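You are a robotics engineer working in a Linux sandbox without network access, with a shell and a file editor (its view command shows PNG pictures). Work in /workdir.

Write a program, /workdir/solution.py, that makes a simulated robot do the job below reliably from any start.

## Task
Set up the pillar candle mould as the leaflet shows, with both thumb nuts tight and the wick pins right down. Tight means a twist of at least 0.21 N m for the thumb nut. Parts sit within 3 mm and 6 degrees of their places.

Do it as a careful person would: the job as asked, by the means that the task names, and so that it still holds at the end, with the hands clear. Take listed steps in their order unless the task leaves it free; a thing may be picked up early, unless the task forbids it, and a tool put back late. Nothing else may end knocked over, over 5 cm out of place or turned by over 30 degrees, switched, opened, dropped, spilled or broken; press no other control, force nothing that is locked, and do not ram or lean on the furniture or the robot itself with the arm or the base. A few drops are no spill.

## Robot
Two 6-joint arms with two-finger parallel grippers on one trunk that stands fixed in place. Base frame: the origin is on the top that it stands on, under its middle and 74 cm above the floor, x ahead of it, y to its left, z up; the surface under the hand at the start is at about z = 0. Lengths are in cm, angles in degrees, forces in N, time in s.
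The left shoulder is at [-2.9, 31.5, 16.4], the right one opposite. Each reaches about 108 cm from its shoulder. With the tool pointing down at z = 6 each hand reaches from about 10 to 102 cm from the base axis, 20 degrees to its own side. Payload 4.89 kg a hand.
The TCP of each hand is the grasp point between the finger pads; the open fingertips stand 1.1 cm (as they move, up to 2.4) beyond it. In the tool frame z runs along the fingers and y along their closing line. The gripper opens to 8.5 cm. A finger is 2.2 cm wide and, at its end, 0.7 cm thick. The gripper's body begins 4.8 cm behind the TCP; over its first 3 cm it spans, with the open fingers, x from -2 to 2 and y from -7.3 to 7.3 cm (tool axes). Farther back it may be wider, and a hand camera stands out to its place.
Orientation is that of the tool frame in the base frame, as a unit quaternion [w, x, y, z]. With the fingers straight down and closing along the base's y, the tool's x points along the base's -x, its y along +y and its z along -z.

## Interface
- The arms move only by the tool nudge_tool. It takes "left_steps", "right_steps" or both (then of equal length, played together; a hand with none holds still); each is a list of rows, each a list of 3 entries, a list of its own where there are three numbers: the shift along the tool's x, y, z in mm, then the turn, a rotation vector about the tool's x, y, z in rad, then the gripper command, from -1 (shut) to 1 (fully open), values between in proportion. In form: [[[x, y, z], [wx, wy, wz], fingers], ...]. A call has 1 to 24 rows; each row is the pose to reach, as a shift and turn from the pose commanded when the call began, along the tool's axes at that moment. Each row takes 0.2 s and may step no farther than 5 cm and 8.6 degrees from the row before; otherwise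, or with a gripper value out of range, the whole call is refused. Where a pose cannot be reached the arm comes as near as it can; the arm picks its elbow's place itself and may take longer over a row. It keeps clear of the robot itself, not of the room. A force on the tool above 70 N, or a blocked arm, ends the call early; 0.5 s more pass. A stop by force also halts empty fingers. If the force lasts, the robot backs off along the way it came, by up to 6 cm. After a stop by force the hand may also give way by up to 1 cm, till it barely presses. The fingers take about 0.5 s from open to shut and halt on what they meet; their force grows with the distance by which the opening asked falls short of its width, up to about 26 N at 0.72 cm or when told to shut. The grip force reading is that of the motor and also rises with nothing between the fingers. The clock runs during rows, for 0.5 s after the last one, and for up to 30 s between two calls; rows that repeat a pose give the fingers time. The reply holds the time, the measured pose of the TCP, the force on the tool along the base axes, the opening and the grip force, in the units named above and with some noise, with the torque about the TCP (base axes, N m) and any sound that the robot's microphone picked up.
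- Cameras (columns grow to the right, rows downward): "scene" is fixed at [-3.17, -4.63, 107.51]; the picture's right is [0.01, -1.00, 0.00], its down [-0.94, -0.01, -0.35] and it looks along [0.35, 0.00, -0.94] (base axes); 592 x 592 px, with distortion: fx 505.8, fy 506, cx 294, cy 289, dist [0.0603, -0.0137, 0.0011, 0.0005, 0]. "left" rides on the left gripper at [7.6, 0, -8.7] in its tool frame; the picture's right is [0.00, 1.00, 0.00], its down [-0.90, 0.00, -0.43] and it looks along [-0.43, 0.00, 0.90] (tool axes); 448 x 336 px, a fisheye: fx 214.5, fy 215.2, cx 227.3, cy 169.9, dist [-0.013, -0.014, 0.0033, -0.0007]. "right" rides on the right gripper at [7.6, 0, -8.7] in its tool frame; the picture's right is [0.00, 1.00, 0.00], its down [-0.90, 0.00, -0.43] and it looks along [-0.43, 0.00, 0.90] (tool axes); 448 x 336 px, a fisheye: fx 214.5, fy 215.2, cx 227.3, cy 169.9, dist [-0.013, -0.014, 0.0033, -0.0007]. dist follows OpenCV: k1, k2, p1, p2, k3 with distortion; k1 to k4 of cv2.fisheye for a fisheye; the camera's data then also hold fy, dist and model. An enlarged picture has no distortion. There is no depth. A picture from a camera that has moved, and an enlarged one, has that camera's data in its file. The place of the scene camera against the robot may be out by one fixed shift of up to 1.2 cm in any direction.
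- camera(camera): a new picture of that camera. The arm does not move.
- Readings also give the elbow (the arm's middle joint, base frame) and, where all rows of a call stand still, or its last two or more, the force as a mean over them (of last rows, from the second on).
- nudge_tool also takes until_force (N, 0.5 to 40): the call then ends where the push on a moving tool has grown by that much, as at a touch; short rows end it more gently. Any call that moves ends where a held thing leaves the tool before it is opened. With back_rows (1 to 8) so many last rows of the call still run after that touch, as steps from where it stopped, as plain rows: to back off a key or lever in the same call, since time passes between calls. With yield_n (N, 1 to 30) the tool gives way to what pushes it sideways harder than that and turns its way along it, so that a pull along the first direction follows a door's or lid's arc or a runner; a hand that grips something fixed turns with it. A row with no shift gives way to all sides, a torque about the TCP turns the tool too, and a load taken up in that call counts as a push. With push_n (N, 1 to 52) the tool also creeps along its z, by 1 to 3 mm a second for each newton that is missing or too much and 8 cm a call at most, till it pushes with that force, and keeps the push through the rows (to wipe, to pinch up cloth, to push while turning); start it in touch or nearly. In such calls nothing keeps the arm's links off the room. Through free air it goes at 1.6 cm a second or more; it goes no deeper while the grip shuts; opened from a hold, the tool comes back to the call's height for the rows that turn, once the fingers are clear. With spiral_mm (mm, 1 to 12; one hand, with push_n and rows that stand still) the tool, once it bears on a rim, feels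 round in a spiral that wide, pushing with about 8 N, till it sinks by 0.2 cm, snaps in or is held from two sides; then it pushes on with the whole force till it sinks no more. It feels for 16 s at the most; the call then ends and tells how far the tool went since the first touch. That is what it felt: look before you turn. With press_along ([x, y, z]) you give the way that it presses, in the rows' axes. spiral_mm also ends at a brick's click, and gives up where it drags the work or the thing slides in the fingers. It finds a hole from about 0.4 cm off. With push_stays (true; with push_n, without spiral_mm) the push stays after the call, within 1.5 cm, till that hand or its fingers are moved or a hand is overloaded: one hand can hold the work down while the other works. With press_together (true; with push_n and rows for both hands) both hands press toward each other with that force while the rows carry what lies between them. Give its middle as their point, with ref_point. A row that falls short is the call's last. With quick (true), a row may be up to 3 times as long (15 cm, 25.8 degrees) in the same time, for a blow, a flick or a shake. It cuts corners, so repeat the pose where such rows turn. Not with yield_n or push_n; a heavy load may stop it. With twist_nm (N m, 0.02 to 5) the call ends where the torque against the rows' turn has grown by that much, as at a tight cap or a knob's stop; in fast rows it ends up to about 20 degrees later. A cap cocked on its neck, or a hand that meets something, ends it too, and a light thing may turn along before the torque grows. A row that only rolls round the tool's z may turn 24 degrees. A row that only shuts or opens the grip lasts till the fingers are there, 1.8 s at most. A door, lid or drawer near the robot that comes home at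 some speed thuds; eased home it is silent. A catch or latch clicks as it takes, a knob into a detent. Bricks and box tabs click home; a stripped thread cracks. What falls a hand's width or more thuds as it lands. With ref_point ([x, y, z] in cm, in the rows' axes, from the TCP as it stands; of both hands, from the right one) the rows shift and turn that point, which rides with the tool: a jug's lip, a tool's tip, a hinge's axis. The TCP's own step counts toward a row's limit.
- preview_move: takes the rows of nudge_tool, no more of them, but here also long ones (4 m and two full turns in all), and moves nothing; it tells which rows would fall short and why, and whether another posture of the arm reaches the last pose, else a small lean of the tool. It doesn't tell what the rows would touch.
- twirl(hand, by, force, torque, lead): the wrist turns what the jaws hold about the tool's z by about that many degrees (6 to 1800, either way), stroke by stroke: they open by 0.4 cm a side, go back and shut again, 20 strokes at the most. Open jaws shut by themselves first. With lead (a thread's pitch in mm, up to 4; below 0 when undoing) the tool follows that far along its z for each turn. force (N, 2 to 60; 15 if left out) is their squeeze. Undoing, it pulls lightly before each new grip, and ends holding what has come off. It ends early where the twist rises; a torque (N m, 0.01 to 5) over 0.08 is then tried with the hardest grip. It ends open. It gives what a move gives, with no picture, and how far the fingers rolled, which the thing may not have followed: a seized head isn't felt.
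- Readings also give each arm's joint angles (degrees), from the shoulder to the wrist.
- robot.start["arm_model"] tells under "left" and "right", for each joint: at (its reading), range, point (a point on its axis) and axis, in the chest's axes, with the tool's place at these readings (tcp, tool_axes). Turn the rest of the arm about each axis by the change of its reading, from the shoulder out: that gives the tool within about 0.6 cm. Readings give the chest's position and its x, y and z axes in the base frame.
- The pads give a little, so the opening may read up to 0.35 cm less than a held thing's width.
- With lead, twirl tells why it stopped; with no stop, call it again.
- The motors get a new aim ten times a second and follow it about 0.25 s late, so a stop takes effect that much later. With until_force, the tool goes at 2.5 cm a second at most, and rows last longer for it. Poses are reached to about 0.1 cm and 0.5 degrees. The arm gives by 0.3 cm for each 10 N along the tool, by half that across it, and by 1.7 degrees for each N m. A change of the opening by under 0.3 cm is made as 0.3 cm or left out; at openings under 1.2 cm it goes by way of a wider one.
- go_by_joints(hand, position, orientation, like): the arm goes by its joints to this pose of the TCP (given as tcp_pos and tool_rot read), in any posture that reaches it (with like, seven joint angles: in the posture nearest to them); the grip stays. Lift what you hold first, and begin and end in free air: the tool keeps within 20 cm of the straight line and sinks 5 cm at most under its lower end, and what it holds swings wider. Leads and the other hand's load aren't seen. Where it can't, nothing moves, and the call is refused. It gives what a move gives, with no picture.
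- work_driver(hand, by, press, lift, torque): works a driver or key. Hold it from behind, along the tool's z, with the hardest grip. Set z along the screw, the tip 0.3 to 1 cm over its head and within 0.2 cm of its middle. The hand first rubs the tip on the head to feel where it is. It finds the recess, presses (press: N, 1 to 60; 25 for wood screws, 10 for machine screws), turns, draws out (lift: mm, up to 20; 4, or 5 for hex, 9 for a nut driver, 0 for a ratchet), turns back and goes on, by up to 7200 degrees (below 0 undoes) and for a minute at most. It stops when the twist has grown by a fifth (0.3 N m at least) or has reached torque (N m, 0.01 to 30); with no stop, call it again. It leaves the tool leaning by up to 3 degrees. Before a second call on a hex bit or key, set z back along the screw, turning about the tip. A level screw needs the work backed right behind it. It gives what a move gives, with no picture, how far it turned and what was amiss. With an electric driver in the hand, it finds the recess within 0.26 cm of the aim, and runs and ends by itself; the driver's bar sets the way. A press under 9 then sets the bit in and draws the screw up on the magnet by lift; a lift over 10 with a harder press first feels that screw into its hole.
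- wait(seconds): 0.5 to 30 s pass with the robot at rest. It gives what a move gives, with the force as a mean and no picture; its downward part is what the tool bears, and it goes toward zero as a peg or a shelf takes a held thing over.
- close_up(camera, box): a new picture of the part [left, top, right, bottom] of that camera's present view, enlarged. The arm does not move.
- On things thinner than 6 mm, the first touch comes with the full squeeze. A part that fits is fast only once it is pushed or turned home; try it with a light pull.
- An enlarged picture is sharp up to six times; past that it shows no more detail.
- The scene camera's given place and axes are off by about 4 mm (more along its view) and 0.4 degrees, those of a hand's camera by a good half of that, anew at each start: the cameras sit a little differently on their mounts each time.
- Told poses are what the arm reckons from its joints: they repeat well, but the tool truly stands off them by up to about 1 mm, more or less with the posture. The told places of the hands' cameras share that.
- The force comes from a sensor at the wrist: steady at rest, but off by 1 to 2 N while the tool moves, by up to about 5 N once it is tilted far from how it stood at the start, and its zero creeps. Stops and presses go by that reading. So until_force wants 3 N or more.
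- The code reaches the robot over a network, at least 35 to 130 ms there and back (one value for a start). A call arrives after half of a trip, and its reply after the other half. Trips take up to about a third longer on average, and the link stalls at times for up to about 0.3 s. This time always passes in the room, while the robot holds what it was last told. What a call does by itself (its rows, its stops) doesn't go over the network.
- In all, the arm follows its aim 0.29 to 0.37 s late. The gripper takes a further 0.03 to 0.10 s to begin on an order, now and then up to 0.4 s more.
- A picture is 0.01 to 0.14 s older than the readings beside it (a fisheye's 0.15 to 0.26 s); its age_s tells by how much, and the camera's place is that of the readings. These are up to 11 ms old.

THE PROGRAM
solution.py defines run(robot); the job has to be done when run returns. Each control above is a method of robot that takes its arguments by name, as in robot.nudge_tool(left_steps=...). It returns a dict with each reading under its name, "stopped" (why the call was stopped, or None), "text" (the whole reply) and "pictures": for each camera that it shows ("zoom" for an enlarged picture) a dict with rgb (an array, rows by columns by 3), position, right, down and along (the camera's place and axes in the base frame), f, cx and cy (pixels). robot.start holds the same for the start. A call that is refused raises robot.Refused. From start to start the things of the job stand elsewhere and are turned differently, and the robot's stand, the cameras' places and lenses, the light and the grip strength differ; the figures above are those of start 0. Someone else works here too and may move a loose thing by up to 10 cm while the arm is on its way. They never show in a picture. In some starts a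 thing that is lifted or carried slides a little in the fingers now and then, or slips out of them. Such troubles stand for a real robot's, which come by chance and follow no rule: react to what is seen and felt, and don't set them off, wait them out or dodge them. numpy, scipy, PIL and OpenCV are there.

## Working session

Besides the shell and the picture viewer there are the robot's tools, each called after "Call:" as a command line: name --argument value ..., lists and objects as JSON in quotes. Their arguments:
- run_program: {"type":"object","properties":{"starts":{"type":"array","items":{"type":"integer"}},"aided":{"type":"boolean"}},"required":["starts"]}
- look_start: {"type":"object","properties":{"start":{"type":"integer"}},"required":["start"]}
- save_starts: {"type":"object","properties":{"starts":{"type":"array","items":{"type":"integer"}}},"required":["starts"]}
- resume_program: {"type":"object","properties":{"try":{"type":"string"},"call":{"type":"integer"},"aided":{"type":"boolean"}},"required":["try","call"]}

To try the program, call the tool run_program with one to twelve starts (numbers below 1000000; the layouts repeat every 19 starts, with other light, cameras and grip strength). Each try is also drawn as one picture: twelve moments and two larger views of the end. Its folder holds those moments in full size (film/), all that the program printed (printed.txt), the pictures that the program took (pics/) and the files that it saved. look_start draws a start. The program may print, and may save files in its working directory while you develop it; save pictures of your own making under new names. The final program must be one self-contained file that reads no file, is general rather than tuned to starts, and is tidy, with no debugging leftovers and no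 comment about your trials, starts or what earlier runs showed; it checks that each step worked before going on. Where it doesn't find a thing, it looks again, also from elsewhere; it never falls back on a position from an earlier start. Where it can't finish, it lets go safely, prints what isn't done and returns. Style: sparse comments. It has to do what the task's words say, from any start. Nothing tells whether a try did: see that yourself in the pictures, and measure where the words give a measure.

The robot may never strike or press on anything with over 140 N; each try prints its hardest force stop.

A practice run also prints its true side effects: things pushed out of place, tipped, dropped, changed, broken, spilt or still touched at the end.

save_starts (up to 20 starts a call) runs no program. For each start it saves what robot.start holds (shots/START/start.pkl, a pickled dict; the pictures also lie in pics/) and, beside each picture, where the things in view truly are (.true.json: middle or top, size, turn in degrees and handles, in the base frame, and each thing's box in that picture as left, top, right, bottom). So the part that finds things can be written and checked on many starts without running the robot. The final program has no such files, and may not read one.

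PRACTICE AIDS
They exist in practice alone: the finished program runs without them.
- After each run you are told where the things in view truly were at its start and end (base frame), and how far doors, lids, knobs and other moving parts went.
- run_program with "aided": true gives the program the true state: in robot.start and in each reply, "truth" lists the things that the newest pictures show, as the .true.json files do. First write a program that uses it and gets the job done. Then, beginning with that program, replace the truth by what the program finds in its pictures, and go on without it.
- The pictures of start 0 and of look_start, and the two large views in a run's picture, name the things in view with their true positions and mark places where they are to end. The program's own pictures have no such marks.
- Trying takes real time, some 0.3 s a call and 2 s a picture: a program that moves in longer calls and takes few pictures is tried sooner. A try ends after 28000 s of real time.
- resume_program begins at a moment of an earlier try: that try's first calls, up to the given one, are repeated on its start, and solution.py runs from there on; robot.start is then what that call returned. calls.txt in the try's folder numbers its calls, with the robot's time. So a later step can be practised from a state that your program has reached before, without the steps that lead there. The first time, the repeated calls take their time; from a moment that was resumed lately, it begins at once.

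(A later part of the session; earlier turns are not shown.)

```bash
cd /workdir && cat dev/p8*.py
```

```text
# ---------------------------------------------------------------- the job

HOVER = 5.0     # how far the hand stands off a grip before it goes in
PLAY = 1.2      # how much wider than a thing the fingers open
PITCHES = (0, *[s * p for p in (10, 20, 30, 45, 55, 70, 90, 150, 165) for s in (1, -1)], 120, 125, -135, 180)
ATTEMPTS = 24
THREAD = 1.0    # mm a turn
SNUG, TIGHT = 0.15, 0.33    # N m
DROP = 1.0      # how far short of home a pin is let go


def grip_for(thing, pitch):
    """The thing's pose in the tool frame when the hand takes it with this lean."""
    if abs(pitch) > 90:     # for one that is upside down
        return grip_for(thing, np.sign(pitch) * 180 - pitch) @ thing.flip
    if abs(pitch) == 45 and thing.kind == "pin":    # for one that lies
        return inv(upright((0, 0, SHANK), 0, pitch) @ shift(-0.3 * np.sign(pitch), 0, -tip(thing.width)))
    corner = 0.9 * np.clip(pitch / 30, -1, 1)
    rise = (1.1 - abs(corner)) * np.sin(np.radians(abs(pitch)))
    depth = np.clip(abs(pitch) / 45 - 1, 0, 1) * min(1.2, thing.width / 2 - 0.3)
    return inv(upright((0, 0, thing.low + rise), 0, pitch) @ shift(corner, 0, depth - tip(thing.width)))


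def grips(thing):
    """All the grips on a thing with their costs, the cheapest first."""
    variants = [(0, np.eye(4))]
    if thing.name == "hexagonal tube":      # across its corners, for when it lies
        variants += [(6, turn(Z, 30))]
    if thing.kind == "bar":
        variants += [(3, shift(4)), (3, shift(-4))]
    options = [(abs(p) / 20 + max(0, abs(p) - 45) / 5 + cost, grip_for(thing, p) @ variant)
               for p, (cost, variant) in product(PITCHES, variants)]
    if thing.kind == "tube":                # less deep, for when it lies against an edge
        options += [(cost + 1, shift(z=0.9) @ grip) for cost, grip in options if 60 < lean(grip) < 100]
    return cheapest(options)


def cheapest(options):
    return sorted(options, key=lambda option: option[0])


def lean(grip):
    """The angle between a held thing's axis and the fingers."""
    return angle(grip[:3, 2], -Z)


class Job(Bench):
    def __init__(self, robot):
        super().__init__(robot)
        self.tries = 0          # attempts so far in this step
        self.troubles = 0       # mishaps in this step
        self.misses = 0         # tries to seat the held thing
        self.due = None         # the part whose turn it is
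        self.chance = np.random.default_rng(0)
        # For each part: where it sits on the base, and how far above that it begins to go in.
        xs = [m[3] for m in MOULDS]
        self.goals = {self.bar: (shift(z=RIM), STUD - RIM)}
        self.goals.update({t: (shift(x, 0, PLATE - RECESS), RECESS) for t, x in zip(self.seals, xs)})
        self.goals.update({t: (shift(x, 0, RIM - TUBE), 1.3) for t, x in zip(self.tubes, xs)})
        self.goals.update({t: (shift(x, 0, STUD - NUT / 2), NUT / 2) for t, x in zip(self.nuts, STUDS)})
        self.goals.update({t: (shift(x, 0, RIM + BAR - SHANK + DROP), SHANK - DROP)
                           for t, x in zip(self.pins, xs)})

    def ease(self, thing, T, grip, solids, extra=0.0):
        """The room that the hand has to take or leave a thing at T; below zero it isn't free."""
        tool, itself = T @ inv(grip), [(T, h, 0.02) for h in thing.shape.hulls]
        way = [tool @ shift(z=-k) for k in np.arange(0, HOVER + 0.5)] + [shift(z=3) @ tool]
        room = self.arm.clearance(way, solids + itself, thing.width + PLAY, extra=extra)
        return min(room, self.arm.clearance([tool], solids, thing.width, extra=extra)) if room >= 0 else room

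    def ways(self, thing, place, grip, but=(), count=1):
        """Of the poses that are the same as this place, the best for this grip, as (cost, pose)."""
        options = []
        if thing.fold >= 12 and abs(place[2, 2]) < 0.99:    # so that one of them has the fingers level
            place = place @ turn(Z, np.degrees(np.arctan2(place[2, 1], place[2, 0])))
        for T in [place @ S for S in thing.twins]:
            tool = T @ inv(grip)
            q = self.arm.linkage.joints(tool) if tool[2, 2] < -0.45 else None
            if q is not None:
                options.append((angle(tool[:3, 2], -Z) / 20 + (abs(q[5]) / 150) ** 2
                                + self.chance.random() * max(0, self.troubles - 1) / 2, T))
        solids, found = self.solids(thing, *but), []
        for cost, T in cheapest(options):
            if len(found) >= count and cost > found[count - 1][0]:
                break
            room = self.ease(thing, T, grip, solids)
            if room >= 0:
                found = cheapest(found + [(cost + 1 / (room + 0.5) - 1 / 3.5, T)])
        return found[:count]

    def seatings(self, thing, grip):
        if lean(grip) > (50 if thing in self.pins else 35):
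            return []
        return self.ways(thing, self.base.pose @ self.goals[thing][0], grip, count=3)

    def plans(self, thing, to_seat, but=()):
        """Ways (cost, pose, grip) to take a thing, the best first."""
        found = []
        for least, grip in grips(thing):
            while found and found[0][0] < least:
                yield found.pop(0)
            takes = self.ways(thing, thing.pose, grip, but, 3)
            if takes and to_seat:
                least += min([5] + [cost for cost, _ in self.seatings(thing, grip)])
            found = cheapest(found + [(cost + least, T, grip) for cost, T in takes])
        yield from found

    def plan(self, thing, to_seat):
        """The best (pose, grip) to take a thing with that the arm can get to and away from."""
        arm = self.arm
        for _, T, grip in islice(self.plans(thing, to_seat), 24):
            arm.opening, tool, load = thing.width + PLAY, T @ inv(grip), (thing, grip)
            hover, lifted = tool @ shift(z=-HOVER), self.lifted(tool, load)
            there = self.route(arm.tool, hover)
            back = there and self.route(lifted, arm.aloft, load)
            if back and arm.manages(there + between(hover, shift(z=-0.2) @ tool) + between(tool, lifted) + back):
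                return T, grip
        return None

    def fetch(self, thing):
        """Pick up a thing, or else a part that is in the way of it."""
        arms = sorted(self.arms, key=lambda a: norm(thing.middle - a.linkage.shoulder) - 15 * (a is self.arm))
        for arm in arms:
            self.use(arm)
            plan = self.plan(thing, thing is self.due)
            if plan:
                return self.take(thing, *plan)
            ideal = list(islice(self.plans(thing, False, self.loose()), 3))
            for t in sorted(self.loose(thing), key=lambda t: norm(t.middle - thing.middle)):
                solids = [(t.pose, *solid) for solid in t.solids]
                if any(self.ease(thing, T, grip, solids) < 0 for _, T, grip in ideal):
                    plan = self.plan(t, False)
                    if plan:
                        return self.take(t, *plan)
        for arm in arms:
            self.use(arm)
            if self.shove(thing):
                return
        thing.lose()
        raise Mishap(f"the hands can't get at the {thing.name}")

    def slides(self, thing):
        """Free shifts over the table for a thing: those after which it can be gripped, and others."""
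        lies = abs(thing.pose[2, 2]) < 0.8
        rolls = lies and thing.fold == ROUND
        bearings = (0, 180) if lies and (thing is self.bar or thing is self.tubes[0]) else range(0, 360, 20)
        along = unit(thing.pose[:3, 2] * [1, 1, 0]) if lies else X
        points, found = apply(thing.pose, thing.shape.sparse[::3, :3]), []
        for bearing in bearings:
            way, options = apply(turn(Z, bearing), along), []
            for k in range(1, 17):
                if self.gaps(points + k * way + 0.3 * Z, thing).min() < -0.1:
                    break
                end = thing.middle + k * way
                inside = min(end[0] - 17, 52 - end[0], *[norm((end - a.linkage.shoulder)[:2]) - 27 for a in self.arms])
                room = min(self.gaps(end[None] * [1, 1, 0] + 6 * Z, thing)[0], 10) + min(inside, 0)
                cost = k / 8 - room + 4 * (rolls and bearing % 180 > 0) + self.chance.random() * self.tries / 2
                options += [(cost, k * way)] * (k > 1)
            found += cheapest(options)[::3]
        steps = [step for _, step in cheapest(found)]
        best = (s for s in steps[:40] if any(self.ways(thing, pose(s) @ thing.pose, grip) for _, grip in grips(thing)))
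        return list(islice(best, 5)), steps[:8]

    def strokes(self, thing, step, on_top):
        """Free paths for the shut fingertips to shift a thing, from behind it or pressing on it."""
        arm, solids, way = self.arm, self.solids(thing), unit(step)
        itself = [(thing.pose, h, 0.02) for h in thing.shape.hulls]
        spots = {"bar": [(x, 0, BAR / 2) for x in (0, 8, -8)], "pin": [(0, 0, PIN - 0.9)]}
        yaws = (heading(self.base.pose) + np.arange(0, 360, 30) if on_top
                else np.degrees(np.arctan2(way[1], way[0])) + np.arange(0, 360, 45))
        for spot in apply(thing.pose, np.array(spots.get(thing.kind, [thing.bounds.centre]))):
            ray = spot + np.arange(0, 16, 0.05)[:, None] * (Z if on_top else -way)
            distance = thing.shape.hulls[-1].distance(apply(inv(thing.pose), ray))
            at = ray[np.argmax(distance > (0.1 if on_top else 1.7))]
            for pitch, rise, yaw in product((0, 20, -20, 35, -35, 50, -50), [0] if on_top else (-0.2, 0.3), yaws):
                tool = upright(at + rise * Z, yaw, pitch) @ shift(np.sign(pitch), 0, -tip(0))
                path = [shift(z=2.5) @ tool, tool]
                if arm.clearance(path, solids + itself * (not on_top), 0) >= 0:
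                    path += between(tool, pose(step + 0.6 * way * (not on_top)) @ tool, 0.7)
                    if arm.clearance(path, solids, 0) >= 0:
                        yield path

    def shove(self, thing):
        """Shift a thing that can't be gripped into the open; tells whether there was a way."""
        arm = self.arm
        manners = [True] if thing is self.bar and abs(thing.pose[2, 2]) < 0.8 else [False, True]
        for steps in self.slides(thing):
            for on_top, step in product(manners, steps):
                for path in islice(self.strokes(thing, step, on_top), 3):
                    arm.opening = 0
                    there = self.route(arm.tool, path[0])
                    back = there and self.route(self.lifted(path[-1], None), arm.aloft)
                    if back and arm.manages(there + path) and self.travel(path[0]):
                        if on_top:
                            arm.feel(shift(z=-1) @ path[1], 4)
                            arm.press(-Z, 7, 3)
                            arm.play(between(arm.tool, pose(step) @ arm.tool, 0.7), push_n=7,
                                     press_along=(-arm.tool[2, :3]).tolist())
                        elif not arm.feel(path[1], 4):
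                            arm.feel(path[-1])
                        thing.pose = pose(step) @ thing.pose
                        thing.lose()
                        self.lift()
                        return True
        return False

    def approach(self, thing, T, grip):
        """Bring the open fingers round a thing, looking at it on the way."""
        arm = self.arm
        thing.pose, arm.opening = T, thing.width + PLAY
        back = T @ inv(grip) @ shift(z=-HOVER)
        self.reach(shift(z=max(0, 15 - back[2, 3])) @ back, back)
        arm.rest()
        self.update(thing)
        if self.troubles < 4 and thing.seat is None:
            self.review(thing)
        for away in (HOVER, 0):
            if self.ease(thing, thing.pose, grip, self.solids(thing), -0.15) < -0.6:
                raise Mishap(f"no room round the {thing.name}")
            tool = thing.pose @ inv(grip)
            arm.go(tool @ shift(z=-max(away, 3)), 2.0)
            if not away and arm.feel(tool) and apart(arm.tool, tool)[0] > 0.3:
                raise Mishap(f"the fingers met something by the {thing.name}")
            arm.rest()
            self.update(thing, 0.2)
        if thing in self.nuts and thing.seat is None and self.afloat(thing, thing.pose) < -0.35:
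            thing.lose(refuted=True)
            raise Mishap("the thumb nut lies the other way up")
        arm.go(thing.pose @ inv(grip))
        if apart(arm.tool, thing.pose @ inv(grip))[0] > 0.35:
            raise Mishap(f"the hand fell short of the {thing.name}")

    def take(self, thing, T, grip):
        arm = self.arm
        self.approach(thing, T, grip)
        arm.load, arm.grip, thing.seat, self.misses = thing, grip, None, 0
        arm.fingers(0)
        self.lift()

    def lifted(self, tool, load):
        """The first pose straight above this one where the hand and its load are clear."""
        arm, solids, gap = self.arm, self.solids(load and load[0]), load and load[0].width
        poses = [shift(z=k) @ tool for k in np.arange(1.5, 13)]
        poses[1:] = takewhile(lambda T: arm.clearance([T], [], gap, load) >= 0, poses[1:])
        return next((T for T in poses if arm.clearance([T], solids, gap, load, 0.3) >= 0), poses[0])

    def lift(self):
        arm = self.arm
        arm.go(self.lifted(arm.tool, arm.load and (arm.load, arm.grip)), 1.2)

    def regard(self, trust=-1.0):
        """See how the held thing sits in the fingers; tells whether it was seen.
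        A new pose has to score better by trust than the one that is known."""
        arm, thing = self.arm, self.arm.load
        arm.rest()
        width = thing.width if lean(arm.grip) < 90 else 2 * thing.bounds.half[1]
        squash = np.diag([1, min(1, arm.gap / width) if thing in self.seals else 1, 1, 1])
        pads, spin = arm.tool @ shift(z=1.5), 1.5 * (thing.fold != ROUND)

        def attempt(view, slip, spread, reaches, handicap):
            T, quality = fit(thing.shape, pads @ slip @ inv(pads) @ thing.pose @ squash, [view], spread,
                             reaches, self.blinds(thing), pads[:3, :3], pads[:3, 3])
            return quality - handicap, T @ inv(squash)

        view, wide = arm.look(thing, thing.pose, 1.2), ((0.6, 0.1, 0.6, 2, 12, spin), (1.2, 0.6, 0.25, 0.1), 0.05)
        fits = [attempt(view, np.eye(4), (0.2, 0.1, 0.2, 1.2, 3, spin), (0.5, 0.25, 0.1), 0),
                attempt(view, np.eye(4), *wide), attempt(view, np.eye(4), wide[0], (), -trust)]
        if max(quality for quality, _ in fits) < 0.45:
            view = arm.look(thing, thing.pose, 4.0)
            fits += [attempt(view, shift(x, 0, z) @ turn(Y, tilt), *wide)
                     for x, z, tilt in product((0, -1, 1), (0, 1.2, 2.4), (0, -16, 16, -32, 32))]
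        quality, T = max(fits, key=lambda f: f[0])
        if quality > THERE:
            thing.pose, arm.grip = T, inv(arm.tool) @ T
        return quality > THERE

    def release(self):
        """Let go and draw back."""
        arm, thing = self.arm, self.arm.load
        arm.load = None
        arm.fingers(max(arm.gap, thing.width) + PLAY)
        arm.go(arm.tool @ shift(z=-HOVER), 1.5)
        arm.rest()

    def aim(self, thing, seat):
        """Look at what a part goes into; gives the pose of its seat."""
        self.update(self.base, 0.3)
        if thing in self.pins:
            T, quality = self.watch(self.bar, (0.1, 0.1, 0.1, 0.3, 0.3, 0.3), (0.3, 0.1))
            if quality > SURE:
                return T @ inv(self.bar.seat) @ seat
        return self.base.pose @ seat

    def insert(self, thing, T):
        """Line the held thing up over its seat and push it home."""
        arm, entry, pin = self.arm, self.goals[thing][1], thing in self.pins
        seat = inv(self.base.pose) @ T
        aside = shift(*self.chance.normal(size=2) * 0.04 * self.misses)
        self.misses += 1
        for again in range(5):
            seen = self.regard(0.12 if pin and again else -1)    # a pin's tip hardly shows against the bar
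            T = self.aim(thing, seat)
            if not seen or self.ease(thing, T, arm.grip, self.solids(), -0.15) < -0.6:
                raise Mishap(f"the {thing.name} has shifted in the fingers")
            tool = aside @ shift(z=entry + 0.35) @ T @ inv(arm.grip)
            distance, degrees = apart(tool @ arm.grip, thing.pose)
            arm.go(tool, 1.0)
            if distance < 0.15 and degrees < 1.0:
                break
        arm.feel(shift(z=-entry - (0.35 if pin else 0.75)) @ tool, 4 if pin else 6)
        for force in {"seal": (15, 30, 48), "tube": (15, 30, 48), "pin": ()}.get(thing.kind, (8,)):
            arm.press(-Z, force)
            if not 0.2 < thing.pose[2, 3] - T[2, 3] < max(entry - 0.1, 0.45):
                break
        slid = 1.5 if thing in self.tubes else 0.5      # the fingers may give way on it
        if not -slid < thing.pose[2, 3] - T[2, 3] < (5.0 if pin else 0.26):
            raise Mishap(f"the {thing.name} didn't go in")
        self.release()
        if not self.check(thing, seat):
            raise Mishap(f"the {thing.name} isn't seated")

    def check(self, thing, seat):
        """Look whether a thing is on this seat, or has sunk on from there, and note where it is."""
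        falls = {"pin": (DROP, 0), "nut": (0, STUD - NUT / 2 - RIM - BAR)}.get(thing.kind, [0])
        for fall in falls:
            thing.pose = self.base.pose @ shift(z=-fall) @ seat
            thing.pose, quality = self.watch(thing, (0.2, 0.2, 0.3, 2, 2, 3 * (thing.fold != ROUND)))
            if quality > 0.5:
                break
        fall = (self.base.pose @ seat)[2, 3] - thing.pose[2, 3]
        seat = shift(z=-np.clip(fall, 0, max(falls))) @ seat
        if quality < 0.36:
            thing.lose()
        elif thing.alike(thing.pose, self.base.pose @ seat, 0.4 if thing in self.pins else 0.3, 5):
            thing.pose, thing.seat = self.base.pose @ seat, seat
            self.base.distant = self.base.distant.plus(thing.distant, seat)
        return thing.seat is not None

    def check_seat(self, thing):
        """Look whether a missing nut or pin has dropped onto its seat."""
        seat, last = self.goals[thing][0], thing.last
        at = (self.base.pose @ seat)[:3, 3] * [1, 1, 0]
        if (norm((at - last)[:2]) < 1.0 or self.troubles > 2) and not self.arm.load:
            self.arm.opening = 4
            if self.travel(*[upright(at + 19 * Z, yaw) for yaw in (0, 45, -45, 90, -90)]):
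                self.arm.rest()
                self.check(thing, seat)
                thing.last = last

    def free_places(self, thing):
        """Spots with room all round and out of the way, the best first."""
        spots = np.mgrid[16:52:2.0, -20:52:2.0, :1].reshape(3, -1).T
        spots = spots[[min(norm((p - a.linkage.shoulder)[:2]) for a in self.arms) > 29 for p in spots]]
        room, radius = np.full(len(spots), 11.0), min(norm(thing.bounds.half[:2]), 5)
        for t in self.known():
            for hull, _ in t.solids:
                distance = hull.distance(apply(inv(t.pose), spots + Z * hull.centre[2] * (t.width is None)
                                               + Z * t.middle[2] * (t.width is not None)))
                if t is self.boards[0]:
                    spots[distance < 0, 2] = BOARD
                    distance = np.where(np.abs(distance) > radius, np.inf, 0)
                room = np.minimum(room, distance)
        cost = norm(spots - thing.middle, axis=1) / 8 - room + np.maximum(24 - spots[:, 0], 0) / 2
        if self.due in self.loose():
            cost += np.maximum(16 + 2 * self.tries - norm(spots - self.due.middle, axis=1), 0) / 2
        return [spots[k] for k in np.argsort(cost) if room[k] > radius + (2.5 if thing in self.tubes else 1.2)]

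    def restings(self, thing):
        """Free places for the held thing, as upright as the grip allows.
        Gives the pose to let it go at, and whether it will stay like that."""
        arm = self.arm
        spots = self.free_places(thing)[:120]
        spots = spots[:40:4] if self.tries < 3 and not self.troubles else self.chance.permutation(spots)[:14]
        tilts = {"pin": (87, -87, 60, -60), "tube": (0, 90, -90), "bar": [0]}.get(thing.kind, (0, 30, -30, 60, -60, 66, -66, 180))
        for tilt, fall, at in product(tilts, [0] if thing in self.tubes else (0, 1.5, 3, 4.5), spots):
            options = []
            for yaw in range(0, 360, 30):
                T = pose(at) @ turn(Z, yaw) @ turn(Y, tilt) @ pose(-thing.bounds.centre)
                T = thing.resting(T, at[2])
                tool = T @ inv(arm.grip)
                q = arm.linkage.joints(tool) if tool[2, 2] < -0.45 + fall / 16 else None
                if q is not None:
                    options.append((apart(arm.tool, tool)[1] + abs(q[5]) / 2, T))
            pitch = 120 if tilt == 180 else 45 if abs(tilt) > 80 else 0
            regrips = [grip_for(thing, p) for p in {pitch, -pitch}]
            topples = 0 < abs(tilt) < 80
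            for _, T in cheapest(options):
                if (self.ease(thing, shift(z=max(0, fall - 0.6)) @ T, arm.grip, self.solids()) > 0.5
                        and (topples or self.troubles > 3 or any(self.ways(thing, T, grip) for grip in regrips))):
                    yield shift(z=fall) @ T, not (topples or fall)

    def set_down(self):
        """Put the held thing on a free spot, or at worst on what is under it."""
        arm, thing = self.arm, self.arm.load
        height = 1.5 if self.regard() else 5
        for T, stays in islice(self.restings(thing), 8):
            if self.travel(shift(z=height) @ T @ inv(arm.grip)):
                if self.regard():
                    arm.go(shift(z=0.8) @ T @ inv(arm.grip), 1.0)
                arm.feel(shift(z=-0.6) @ T @ inv(arm.grip), 4)
                self.release()
                thing.pose = T
                return self.update(thing) if stays and not self.misses else thing.lose()
        if self.troubles > 5:
            arm.feel(shift(z=-arm.tool[2, 3]) @ arm.tool, 4)
            self.release()
            thing.lose()
        raise Mishap(f"no free place for the {thing.name}")

    def locate(self, thing):
        """Make sure that this thing, the base, and whatever went missing have a pose."""
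        if not self.arm.load and thing.last is None and thing.pose is None:
            self.use(self.left if thing in self.parts[:6] else self.right)
        for t in (self.base, *self.parts):
            needed = t in (self.base, thing)
            if t.pose is None and t.last is not None and t.kind in ("nut", "pin"):
                self.check_seat(t)
            if t.pose is None and (needed or t.last is not None):
                self.search(t)
                if t.pose is None and needed and not self.arm.load:
                    self.use(self.idle)
                    self.search(t)
                if t.pose is None and needed:
                    raise Mishap(f"the {t.name} is nowhere to be seen")
                t.last = None

    def install(self, thing):
        """One attempt to get a part onto its seat; tells whether it is there."""
        self.due = thing
        self.locate(thing)
        if thing.seat is not None:
            return True
        if not self.arm.load:
            swept = [t for t in self.loose() if t.middle[2] > 3.5 and t.kind == "tube"
                     and any(norm((t.middle - a.linkage.shoulder)[:2]) < 23.5 for a in self.arms)]
            self.fetch(swept[0] if swept else thing)
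        if not self.arm.load:
            return False
        arm, entry = self.arm, self.goals[thing][1]
        for _, T in self.seatings(thing, arm.grip) if arm.load is thing and self.misses < 4 else ():
            if self.travel(shift(z=entry + 2) @ T @ inv(arm.grip)):
                self.insert(thing, T)
                return True
        self.set_down()
        return False

    def facing(self, thing, grip):
        """The pose of a seated thing that suits this grip, for an arm that has room there."""
        for arm in (self.right, self.left):
            self.use(arm)
            for _, T in self.ways(thing, thing.pose, grip):
                return T
        raise Mishap(f"no room round the {thing.name}")

    def twirl(self, turns, torque):
        """Turn what is between the fingers, for as long as it goes; tells whether it took the torque."""
        arm, calls = self.arm, int(np.ceil(abs(turns) / 3.3))
        for _ in range(calls):
            arm.read(self.robot.twirl(hand=arm.side, by=360 * turns / calls, torque=torque,
                                      lead=THREAD * np.sign(turns)))
            arm.opening = arm.gap
            if arm.stopped:
                break
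        return "torque asked" in (arm.stopped or "")

    def screw(self, nut, turns, torque):
        """Turn a nut on its stud; tells whether it has come down on the bar and taken the torque."""
        if not self.install(nut):
            return False
        grip, seat = grip_for(nut, 0), nut.seat
        self.approach(nut, self.facing(nut, grip), grip)
        arm, held = self.arm, self.twirl(turns, torque)
        arm.go(arm.tool @ shift(z=-HOVER), 1.5)
        arm.rest()
        self.update(self.base, 0.3)
        sunk = min(seat[2, 3] - RIM - BAR, np.inf if held else turns * THREAD / 10)
        nut.pose = shift(z=-sunk) @ self.base.pose @ seat
        nut.pose, quality = self.watch(nut, (0.1, 0.1, 0.4, 0.5, 0.5, 15))
        nut.seat = inv(self.base.pose) @ nut.pose
        if quality < SURE:
            nut.lose()
            raise Mishap("the thumb nut isn't on its stud")
        if held and nut.seat[2, 3] > RIM + BAR + 0.38:
            self.unscrew(nut)
            raise Mishap("the thumb nut bound on its thread")
        return held

    def unscrew(self, nut):
        grip = grip_for(nut, 0)
        self.approach(nut, self.facing(nut, grip), grip)
        self.twirl(-3, 2 * TIGHT)
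        self.arm.fingers(nut.width + PLAY)
        nut.seat = None

    def push_down(self, pin):
        """Press a pin home with the shut fingers; tells whether its head is on the bar."""
        if not self.install(pin):
            return False
        grip = inv(upright((0, 0, PIN)) @ shift(z=-tip(0)))
        pin.seat = shift(z=-DROP) @ self.goals[pin][0]
        pin.pose = self.base.pose @ pin.seat
        seat = inv(self.base.pose) @ self.facing(pin, grip)
        arm = self.arm
        arm.opening = 4
        self.reach(shift(z=4) @ self.base.pose @ seat @ inv(grip))
        arm.rest()
        T = self.aim(pin, seat)
        tool = T @ inv(grip)
        arm.fingers(0)
        arm.go(shift(z=2.2) @ tool, 1.0)
        arm.feel(shift(z=-0.4) @ tool)
        for force in (15, 30, 52):
            arm.press(-Z, force)
            short = arm.tool[2, 3] - tool[2, 3]
            if short < 0.12:
                break
        arm.go(shift(z=4) @ tool, 1.5)
        arm.fingers(4)
        arm.rest()
        pin.pose = shift(z=short) @ T
        pin.pose, quality = self.watch(pin, (0.2, 0.2, 0.4, 2, 2, 0))
        if quality < THERE:
            pin.lose()
            raise Mishap("the wick pin isn't in its hole")
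        if short > 0.2 or not pin.alike(pin.pose, T, 0.6, 6):
            pin.seat = None
            raise Mishap("the wick pin won't go right down")
        return True

    def recover(self):
        """Get the hand clear after a mishap."""
        arm = self.arm
        try:
            arm.rest()
        except Mishap:
            pass
        if not arm.load and arm.opening < 1:
            arm.fingers(arm.gap + 3)
        self.lift()

    def persist(self, what, action, *arguments):
        """Repeat an action till it tells that it has worked; tells whether it did."""
        troubled, self.troubles = False, 0
        for self.tries in range(ATTEMPTS):
            try:
                if troubled:
                    self.recover()
                troubled = False
                if action(*arguments):
                    return True
            except (Mishap, self.robot.Refused) as mishap:
                print(f"{what}: {mishap}")
                troubled = True
                self.troubles += 1
        return False

    def begin(self, arm):
        self.use(arm)
        self.survey()
        return True

    def run_down(self, nut):
        """Turn a nut nearly down: drawn tight ahead of the other, it would lever the bar up."""
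        return self.screw(nut, 6, SNUG) or nut.seat is not None

    def finish(self):
        if self.arm.load:
            self.set_down()
        self.park()
        return True

    def steps(self):
        first, second = self.nuts
        for arm in self.arms:
            yield "looking round", self.begin, arm
        for thing in [*self.seals, *self.tubes, self.bar, *self.nuts]:
            yield "placing the " + thing.name, self.install, thing
        yield "running a thumb nut down", self.run_down, first
        for nut, torque in [(second, SNUG), (first, TIGHT), (second, TIGHT), (first, TIGHT)]:
            yield "tightening the thumb nuts", self.screw, nut, 9.9, torque
        for pin, mould in zip(self.pins, MOULDS):
            yield f"setting the {mould[0]} tube's wick pin", self.push_down, pin


def run(robot):
    job = Job(robot)
    steps = list(job.steps())
    while steps and job.persist(*steps[0]):
        steps.pop(0)
    if not job.persist("drawing back", job.finish):
        steps.append(("drawing back",))
    if steps:
        print("Not done: " + ", ".join(dict.fromkeys(step[0] for step in steps)) + ".")
    else:
        print("The mould is set up.")
```

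```bash
cd /workdir && cat dev/p6*.py dev/p4*.py
```

```text
# ---------------------------------------------------------------- finding

class Sketch:
    """A wide view boiled down to where edges of each direction, and each hue, are near."""

    SHRINK, WAYS = 2, 12

    def __init__(self, view):
        self.view = view
        gx, gy = [cv2.Sobel(view.tone, -1, *d, scale=1 / 8) for d in ((1, 0), (0, 1))]
        way = (gx * gx - gy * gy).sum(2) + 2j * (gx * gy).sum(2)
        way = cv2.GaussianBlur(np.dstack([way.real, way.imag]), (0, 0), 1.5)
        size, way = norm(way, axis=2), np.arctan2(way[..., 1], way[..., 0])
        strength = size / (size + (0.8 * EDGE) ** 2)
        height, width = size.shape
        uv = np.mgrid[:height:8, :width:8][::-1].reshape(2, -1).T
        rays = np.c_[(uv - [view.picture["cx"], view.picture["cy"]]) / view.f, np.ones(len(uv))]
        free = view.clear(apply(view.camera, 25 * rays)).reshape(-1, len(range(0, width, 8)))
        free = cv2.erode(free.astype(np.uint8), np.ones((3, 3)))
        self.free = self.small(np.kron(free, np.ones((8, 8)))[:height, :width] * view.picture.get("valid", 1))
        layers = []
        for k in range(self.WAYS):
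            layer = strength * np.maximum(np.cos(way - 2 * np.pi * k / self.WAYS), 0) ** 2
            layer = cv2.dilate(self.small(layer), cv2.getStructuringElement(cv2.MORPH_ELLIPSE, (5, 5)))
            layers.append(cv2.GaussianBlur(layer, (0, 0), 1.2))
        busy = cv2.blur(np.mean(layers, axis=0), (15, 15))
        self.layers = ((np.array(layers) - busy) * self.free).astype(np.float16)
        self.hsv = cv2.cvtColor(self.small(view.rgb / 255), cv2.COLOR_RGB2HSV)

    def small(self, image):
        return cv2.resize(image.astype(np.float32), None, fx=1 / self.SHRINK, fy=1 / self.SHRINK,
                          interpolation=cv2.INTER_AREA)

    def cells(self, points):
        uv = self.view.project(points) / self.SHRINK + 0.25
        return (uv[..., 1].clip(0, self.free.shape[0] - 1).astype(int),
                uv[..., 0].clip(0, self.free.shape[1] - 1).astype(int))

    def tinted(self, colour):
        hue, tolerance, saturation, shiny = colour
        off = np.abs((self.hsv[..., 0] - hue + 180) % 360 - 180)
        mask = (off < tolerance) & (self.hsv[..., 1] > saturation) & (self.hsv[..., 2] > 0.15)
        if shiny:
            mask |= (self.hsv[..., 2] > 0.95) & (self.hsv[..., 1] < saturation)
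        mask = cv2.morphologyEx(mask.astype(np.float32), cv2.MORPH_OPEN, np.ones((2, 2)))
        return cv2.dilate(mask, np.ones((7, 7))) * self.free

    def support(self, shape, T, offsets, count=48):
        """For the shape at T shifted by each small offset: the edges found, and the share in sight."""
        rows = shape.seen(apply(inv(T), self.view.camera[:3, 3]), shape.sparse)
        if not len(rows):
            return np.zeros((2, len(offsets)))
        total = np.cumsum(rows[:, 13])
        rows = rows[np.searchsorted(total, (np.arange(count) + 0.5) / count * total[-1])]
        points = apply(T, rows[:, :3])
        du, dv = (self.view.project(points + 0.01 * rows[:, 3:6] @ T[:3, :3].T) - self.view.project(points)).T
        ways = np.round(np.arctan2(du, -dv) / np.pi * self.WAYS).astype(int) % self.WAYS
        v, u = self.cells(points + offsets[:, None])
        return np.array([self.layers[ways, v, u].mean(1, dtype=float), self.free[v, u].mean(1)])


def stances(thing, tilt):
    """Poses on the table, with the middle over the origin, that cover the ways to rest with this tilt."""
    length, _, height = thing.bounds.half
    long, lying = thing.fold == 2, abs(tilt - 90) < 10
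    if tilt % 180 == 0:
        span, arm, rolls = 360 / thing.fold, max(length, 2.5), [0]
    elif lying:
        span, arm, rolls = 180 if thing.flips else 360, max(length, height, 2.5), [0]
    else:
        span, arm = 360, length if long else max(height * np.sin(np.radians(tilt)), 1.1)
        rolls = [90] if long else np.arange(0, 360 / thing.fold, 30)
    for yaw, roll in product(np.arange(0, span, 50 / arm), rolls):
        yield thing.resting(turn(Z, yaw) @ turn(X, tilt) @ turn(Z, roll) @ pose(-thing.bounds.centre), 0)


def candidates(thing, sketches, grid, tilt, count):
    """The likeliest poses of a thing that rests on one of these points."""
    masks = [s.tinted(thing.colour) for s in sketches] if thing.colour else None
    found = []
    for T in stances(thing, tilt):
        spots = grid
        if masks:
            cells = [s.cells(grid + apply(T, thing.solids[-1][0].centre)) for s in sketches]
            hits = sum(m[c] for m, c in zip(masks, cells))
            spots = grid[hits > 0.55 * sum(s.free[c] for s, c in zip(sketches, cells))]
        blocks = np.floor(spots / [14, 14, 4]) @ [1, 100, 10000]
        for block in np.unique(blocks):
            near = spots[blocks == block]
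            centre = near.mean(0)
            edges, sight = sum(s.support(thing.distant, pose(centre) @ T, near - centre) for s in sketches)
            merit = edges / (sight + 0.5)
            for _ in range(4):
                k = np.argmax(merit)
                found.append((merit[k], pose(near[k]) @ T))
                merit[norm((near - near[k]) * [1, 1, 2], axis=1) < 2.5] = -1
    chosen = []
    for merit, T in sorted(found, key=lambda f: -f[0]):
        if merit > 0.12 and len(chosen) < count and not any(thing.alike(T, P, 1.2, 14) for P in chosen):
            chosen.append(T)
    return chosen


def sight(thing, T, view, blinds):
    """The share of a thing at pose T that is in plain view."""
    return view.clear(apply(T, thing.shape.sparse[::5, :3]), blinds).mean()


def refine(thing, T, views, blinds):
    """Fit a rough pose to the wide views that show it best; gives the score and the pose."""
    def worth(view):
        return sight(thing, T, view, blinds) / norm(view.camera[:3, 3] - T[:3, 3])

    views, shape = sorted(views, key=worth)[-3:], thing.distant
    spread = (0.5, 0.5, 0.5, 7, 7, 8) if thing.width else (0.5, 0.5, 0.1, 0.1, 0.1, 3)
    T, quality = fit(shape, T, views, spread, (0.8, 0.4, 0.15), blinds)
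    if quality > 0.3:
        T, quality = fit(shape, T, views, spread, (0.4, 0.15), blinds)
    flat = thing.level(T)
    if flat is not None and quality > 0.3:
        T, quality = fit(shape, flat, views, (0.3, 0.3, 0.1, 0, 0, 4), (0.25, 0.15), blinds)
    seen = sum(sight(thing, T, view, blinds) for view in views)
    return score(shape, T, views, blinds, slack=1.5) * min(1, 0.4 + 0.4 * seen), T


def footings(thing, area, others, fallen):
    """Points in the area (x0, x1, y0, y1) that a thing may rest on."""
    plan = np.mgrid[area[0]:area[1]:0.6, area[2]:area[3]:0.6, :1].reshape(3, -1).T
    grid = [plan + floor * Z for floor in thing.floors]
    for T, hull in [(t.pose, hull) for t in others for hull in t.shape.hulls if fallen]:
        top = apply(T, hull.points)[:, 2].max()
        if BOARD + 0.5 < top < STUD + 0.5:
            over = hull.distance(apply(inv(T), plan + apply(T, hull.centre)[2] * Z)) < 1.0
            grid.append(plan[over] + top * Z)
    grid = np.vstack(grid)
    for T, hull in [(t.pose, hull) for t in others for hull in t.shape.hulls if not t.flat]:
        grid = grid[hull.distance(apply(inv(T), grid + 1.2 * Z)) > 0.4]
    return grid


def spot(thing, sketches, area, others, doubt, count, fallen):
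    """Likely (score, pose) for so many things of this sort; one that has fallen may lean any way."""
    grid = footings(thing, area, others, fallen)
    views = [s.view for s in sketches]
    blinds = [(t.pose, h) for t in others for h in t.shape.hulls if not t.flat]
    odd = [t for t in (8, 16, 24, 36, 50, 68, 110, 155) if t < 90 or not thing.flips] if fallen else []
    found = []
    for tilt in dict.fromkeys((0, *thing.tilts, *odd)):
        for T in candidates(thing, sketches, grid, tilt, count + (2 if thing.colour else 6)):
            quality, T = refine(thing, T, views, blinds)
            found.append((quality - 0.02 * bool(tilt) - doubt(thing, T), T))
        if count == 1 and any(quality > 0.62 for quality, _ in found):
            break
    return found


# ---------------------------------------------------------------- the things

CIRCLE = polygon(ROUND)
MOULDS = [("round", ROUND, 2.5, 6.6), ("hexagonal", 6, 2.3, 0.0), ("square", 4, 2.2, -6.6)]
COLOURS = {"round": (214, 15, 0.42, False), "hexagonal": (25, 8, 0.52, False), "square": (127, 28, 0.27, False)}
STUDS = (-11.6, 11.6)
BOARD, PLATE, RECESS, FLANGE, TUBE, BAR, NUT, PIN, STUD = 1.4, 1.6, 0.4, 0.5, 8.5, 0.8, 1.6, 11.2, 12.4
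SHANK = 9.47    # the length of a pin under its head
RIM = PLATE - RECESS + FLANGE + TUBE


class Thing:
    """A thing of known shape. Its origin is the middle of its foot, and z its upright axis."""

    def __init__(self, name, shape, fold, margin=0.25, more=(), width=None, low=None, flips=False,
                 tilts=(), floors=(0, BOARD), colour=None, flat=False, distant=None):
        self.name, self.shape, self.fold, self.flips = name, shape, fold, flips
        self.distant = distant or shape     # how it looks from afar
        self.solids = [(h, margin) for h in shape.hulls] + list(more)      # with the room to leave
        self.bounds = Hull(np.vstack([h.points for h, _ in self.solids]))
        self.width = width      # across the grip
        self.low = low          # the height on it that the fingertips come down to
        self.tilts = tilts      # how it may lie when it doesn't stand
        self.floors = floors    # heights that it may rest on
        self.colour = colour    # hue, its tolerance, least saturation, whether it glares
        self.flat = flat        # other things may lie on it
        self.twins = [turn(Z, 360 * k / fold) for k in range(fold)]
        self.flip = shift(z=2 * self.bounds.centre[2]) @ turn(Y, 180)
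        if flips:
            self.twins += [self.flip @ S for S in self.twins]
        self.pose = None
        self.last = None        # where it was when it went missing
        self.seat = None        # its pose on the base, once it is there
        self.refuted = []       # poses that a closer look didn't bear out

    @property
    def middle(self):
        return apply(self.pose, self.bounds.centre)

    @property
    def kind(self):
        return self.name.split()[-1]

    @property
    def corners(self):
        return self.bounds.centre + self.bounds.half * list(product((-1, 1), repeat=3))

    def lose(self, refuted=False):
        self.refuted += [self.pose] * refuted
        self.last, self.pose, self.seat = self.middle, None, None

    def resting(self, T, floor):
        """T lowered or raised till the thing touches this height."""
        return shift(z=floor - apply(T, self.bounds.points)[:, 2].min()) @ T

    def level(self, T):
        """T put exactly flat if it is nearly so, else None."""
        axes = [Z, -Z]
        if 90 in self.tilts and self.kind != "nut":
            axes += [T[2, :3] * [1, 1, 0]] if self.fold == ROUND else [S[:3, 1] for S in self.twins]
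        up = min(axes, key=lambda a: angle(a, T[2, :3]))
        if np.radians(angle(up, T[2, :3])) * 2 * self.bounds.half.max() > 0.65:
            return None
        centre = pose(self.bounds.centre)
        T = about(T @ centre, align(T[:3, :3] @ up, Z)) @ inv(centre)
        P = min((self.resting(T, floor) for floor in self.floors), key=lambda P: abs(P[2, 3] - T[2, 3]))
        return P if abs(P[2, 3] - T[2, 3]) < 0.45 else T

    def twin(self, T, like):
        """Of the poses that look the same as T, the one that is turned most like the other."""
        return max((T @ S for S in self.twins), key=lambda P: np.trace(P[:3, :3].T @ like[:3, :3]))

    def alike(self, A, B, distance, degrees):
        """Whether two poses of it are the same within these bounds."""
        off = norm(apply(A, self.bounds.centre) - apply(B, self.bounds.centre))
        return off < distance and apart(self.twin(A, B), B)[1] < degrees + 5 * (self.fold == ROUND)


def make_base():
    outline = oblong(26.86, 8.88, 0.7)
    shape = Shape(0.3).loft(outline, [(0.07, 0, 0.5), (0.07, PLATE - 0.07, 0.5), (0, PLATE, 1)])
    plate = Hull(shape.hulls.pop().points * [1, 1, 0.92])
    for _, sides, r, x in MOULDS:
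        profile = [(r + 0.145, PLATE, 1), (r + 0.045, PLATE - 0.1, 1), (r + 0.045, PLATE - RECESS, 1)]
        shape.loft(polygon(sides), profile, (x, 0), (Z, Z), solid=False)
    for x in STUDS:
        shape.loft(CIRCLE, [(0.28, PLATE + 0.6, 0), (0.28, STUD - 0.3, 0), (0.2, STUD, 1)], (x, 0))
    return Thing("mould base", shape, 1, 0.3, [(plate, 0.05)], floors=[0], flat=True)


def make_seal(name, sides, r):
    outline = polygon(sides)
    shape = Shape(0.15).loft(outline, [(r, 0, 0.5), (r, 0.42, 1)])
    shape.loft(outline, [(r - 0.24, 0.42, 0.5), (r - 0.24, 1.44, 1), (r - 0.44, 1.76, 1)], ends=(Z, Z))
    shape.hole(CIRCLE, 0.7, 1.76).hole(CIRCLE, 0.19, 0, up=-1, weight=4)
    return Thing(name + " seal", shape, sides, width=2 * r - 0.48, low=0.53,
                 tilts=(24, 180), colour=COLOURS[name])


def make_tube(name, sides, r):
    outline = polygon(sides)
    near, far = [Shape(0.21).loft(outline, [(r + blur, 0, 1), (r + blur, TUBE, 1)], sides=0.5)
                 .hole(outline, r - 0.17 - blur, TUBE).hole(outline, r - 0.17 - blur, 0, up=-1)
                 for blur in (0, 0.06)]
    return Thing(name + " tube", near, sides, width=2 * r, low=5.4, flips=True, tilts=[90], distant=far)


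def make_bar():
    shape = Shape(0.2).loft(oblong(25.6, 2.0, 0.4), [(0, 0, 0.7), (0, BAR - 0.08, 0.7), (-0.08, BAR, 1)])
    for x, wide, narrow in [(x, 0.5, 0.36) for x in STUDS] + [(m[3], 0.34, 0.2) for m in MOULDS]:
        shape.loft(CIRCLE, [(wide, BAR, 3), (narrow, BAR - 0.14, 0)], (x, 0), (Z, Z), solid=False)
    return Thing("clamp bar", shape, 2, 0.1, width=2.0, low=0.12, flips=True,
                 tilts=[90], floors=(0, BOARD, 2.6))


def make_nut():
    shape = Shape(0.1).loft(CIRCLE, [(0.8, 0, 0.5), (0.8, 0.55, 0)], sides=0)
    shape.loft(polygon(12), [(1.355, 0.55, 1), (1.355, NUT - 0.08, 1), (1.275, NUT, 1)])
    return Thing("thumb nut", shape.hole(CIRCLE, 0.375, NUT), 12, width=2.71, low=0.45,
                 tilts=(45, 90, 180), colour=(46, 11, 0.42, True))


def make_pin():
    shape = Shape(0.1).loft(CIRCLE, [(0.15, 0, 4), (0.15, SHANK, 0)], sides=0.5)
    shape.loft(CIRCLE, [(0.684, SHANK, 1), (0.684, 10.975, 1), (0.5, PIN, 1)])
    return Thing("wick pin", shape, ROUND, width=1.4, low=9.75,
                 tilts=[87], floors=(0, 1.55), colour=(1, 11, 0.42, False))


def make_board():
    return Shape(1.0).loft(oblong(28, 24, 1.2), [(0, 0, 0.5), (0, BOARD, 1)])


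def make_tube_board():
    return Thing("tube board", make_board(), 2, 0.06, floors=[0], flat=True)


def make_clamp_board():
    shape = make_board().loft(oblong(17.6, 3, 0.1), [(0, BOARD, 0), (0, 4.9, 1)], (1.9, -7.45), sides=0)
    blocks = [(box((x - 0.6, x + 0.6), (5.4, 10.6), (0, 2.55)), 0.06) for x in (-9, 9)]
    return Thing("clamp board", shape, 1, 0.1, blocks, floors=[0], flat=True)


def make_leaflet():
    shape = Shape(1.0).loft(lambda x: np.array([[x, -21], [9.65, -21], [9.65, 21], [x, 21]]),
                            [(-9.65, 0, 1), (4.3, 26.5, 1)])
    return Thing("leaflet", shape, 1, 0.6, floors=[0])


def make_basket():
    shape = Shape(1.0).loft(oblong(22, 29, 1.5), [(0, 0, 0.5), (0, 9, 1)])
    return Thing("basket", shape, 2, 0.45, [(box((-8.5, 8.5), (-12, 12), (9, 13.5)), 0.45)], floors=[0])
```

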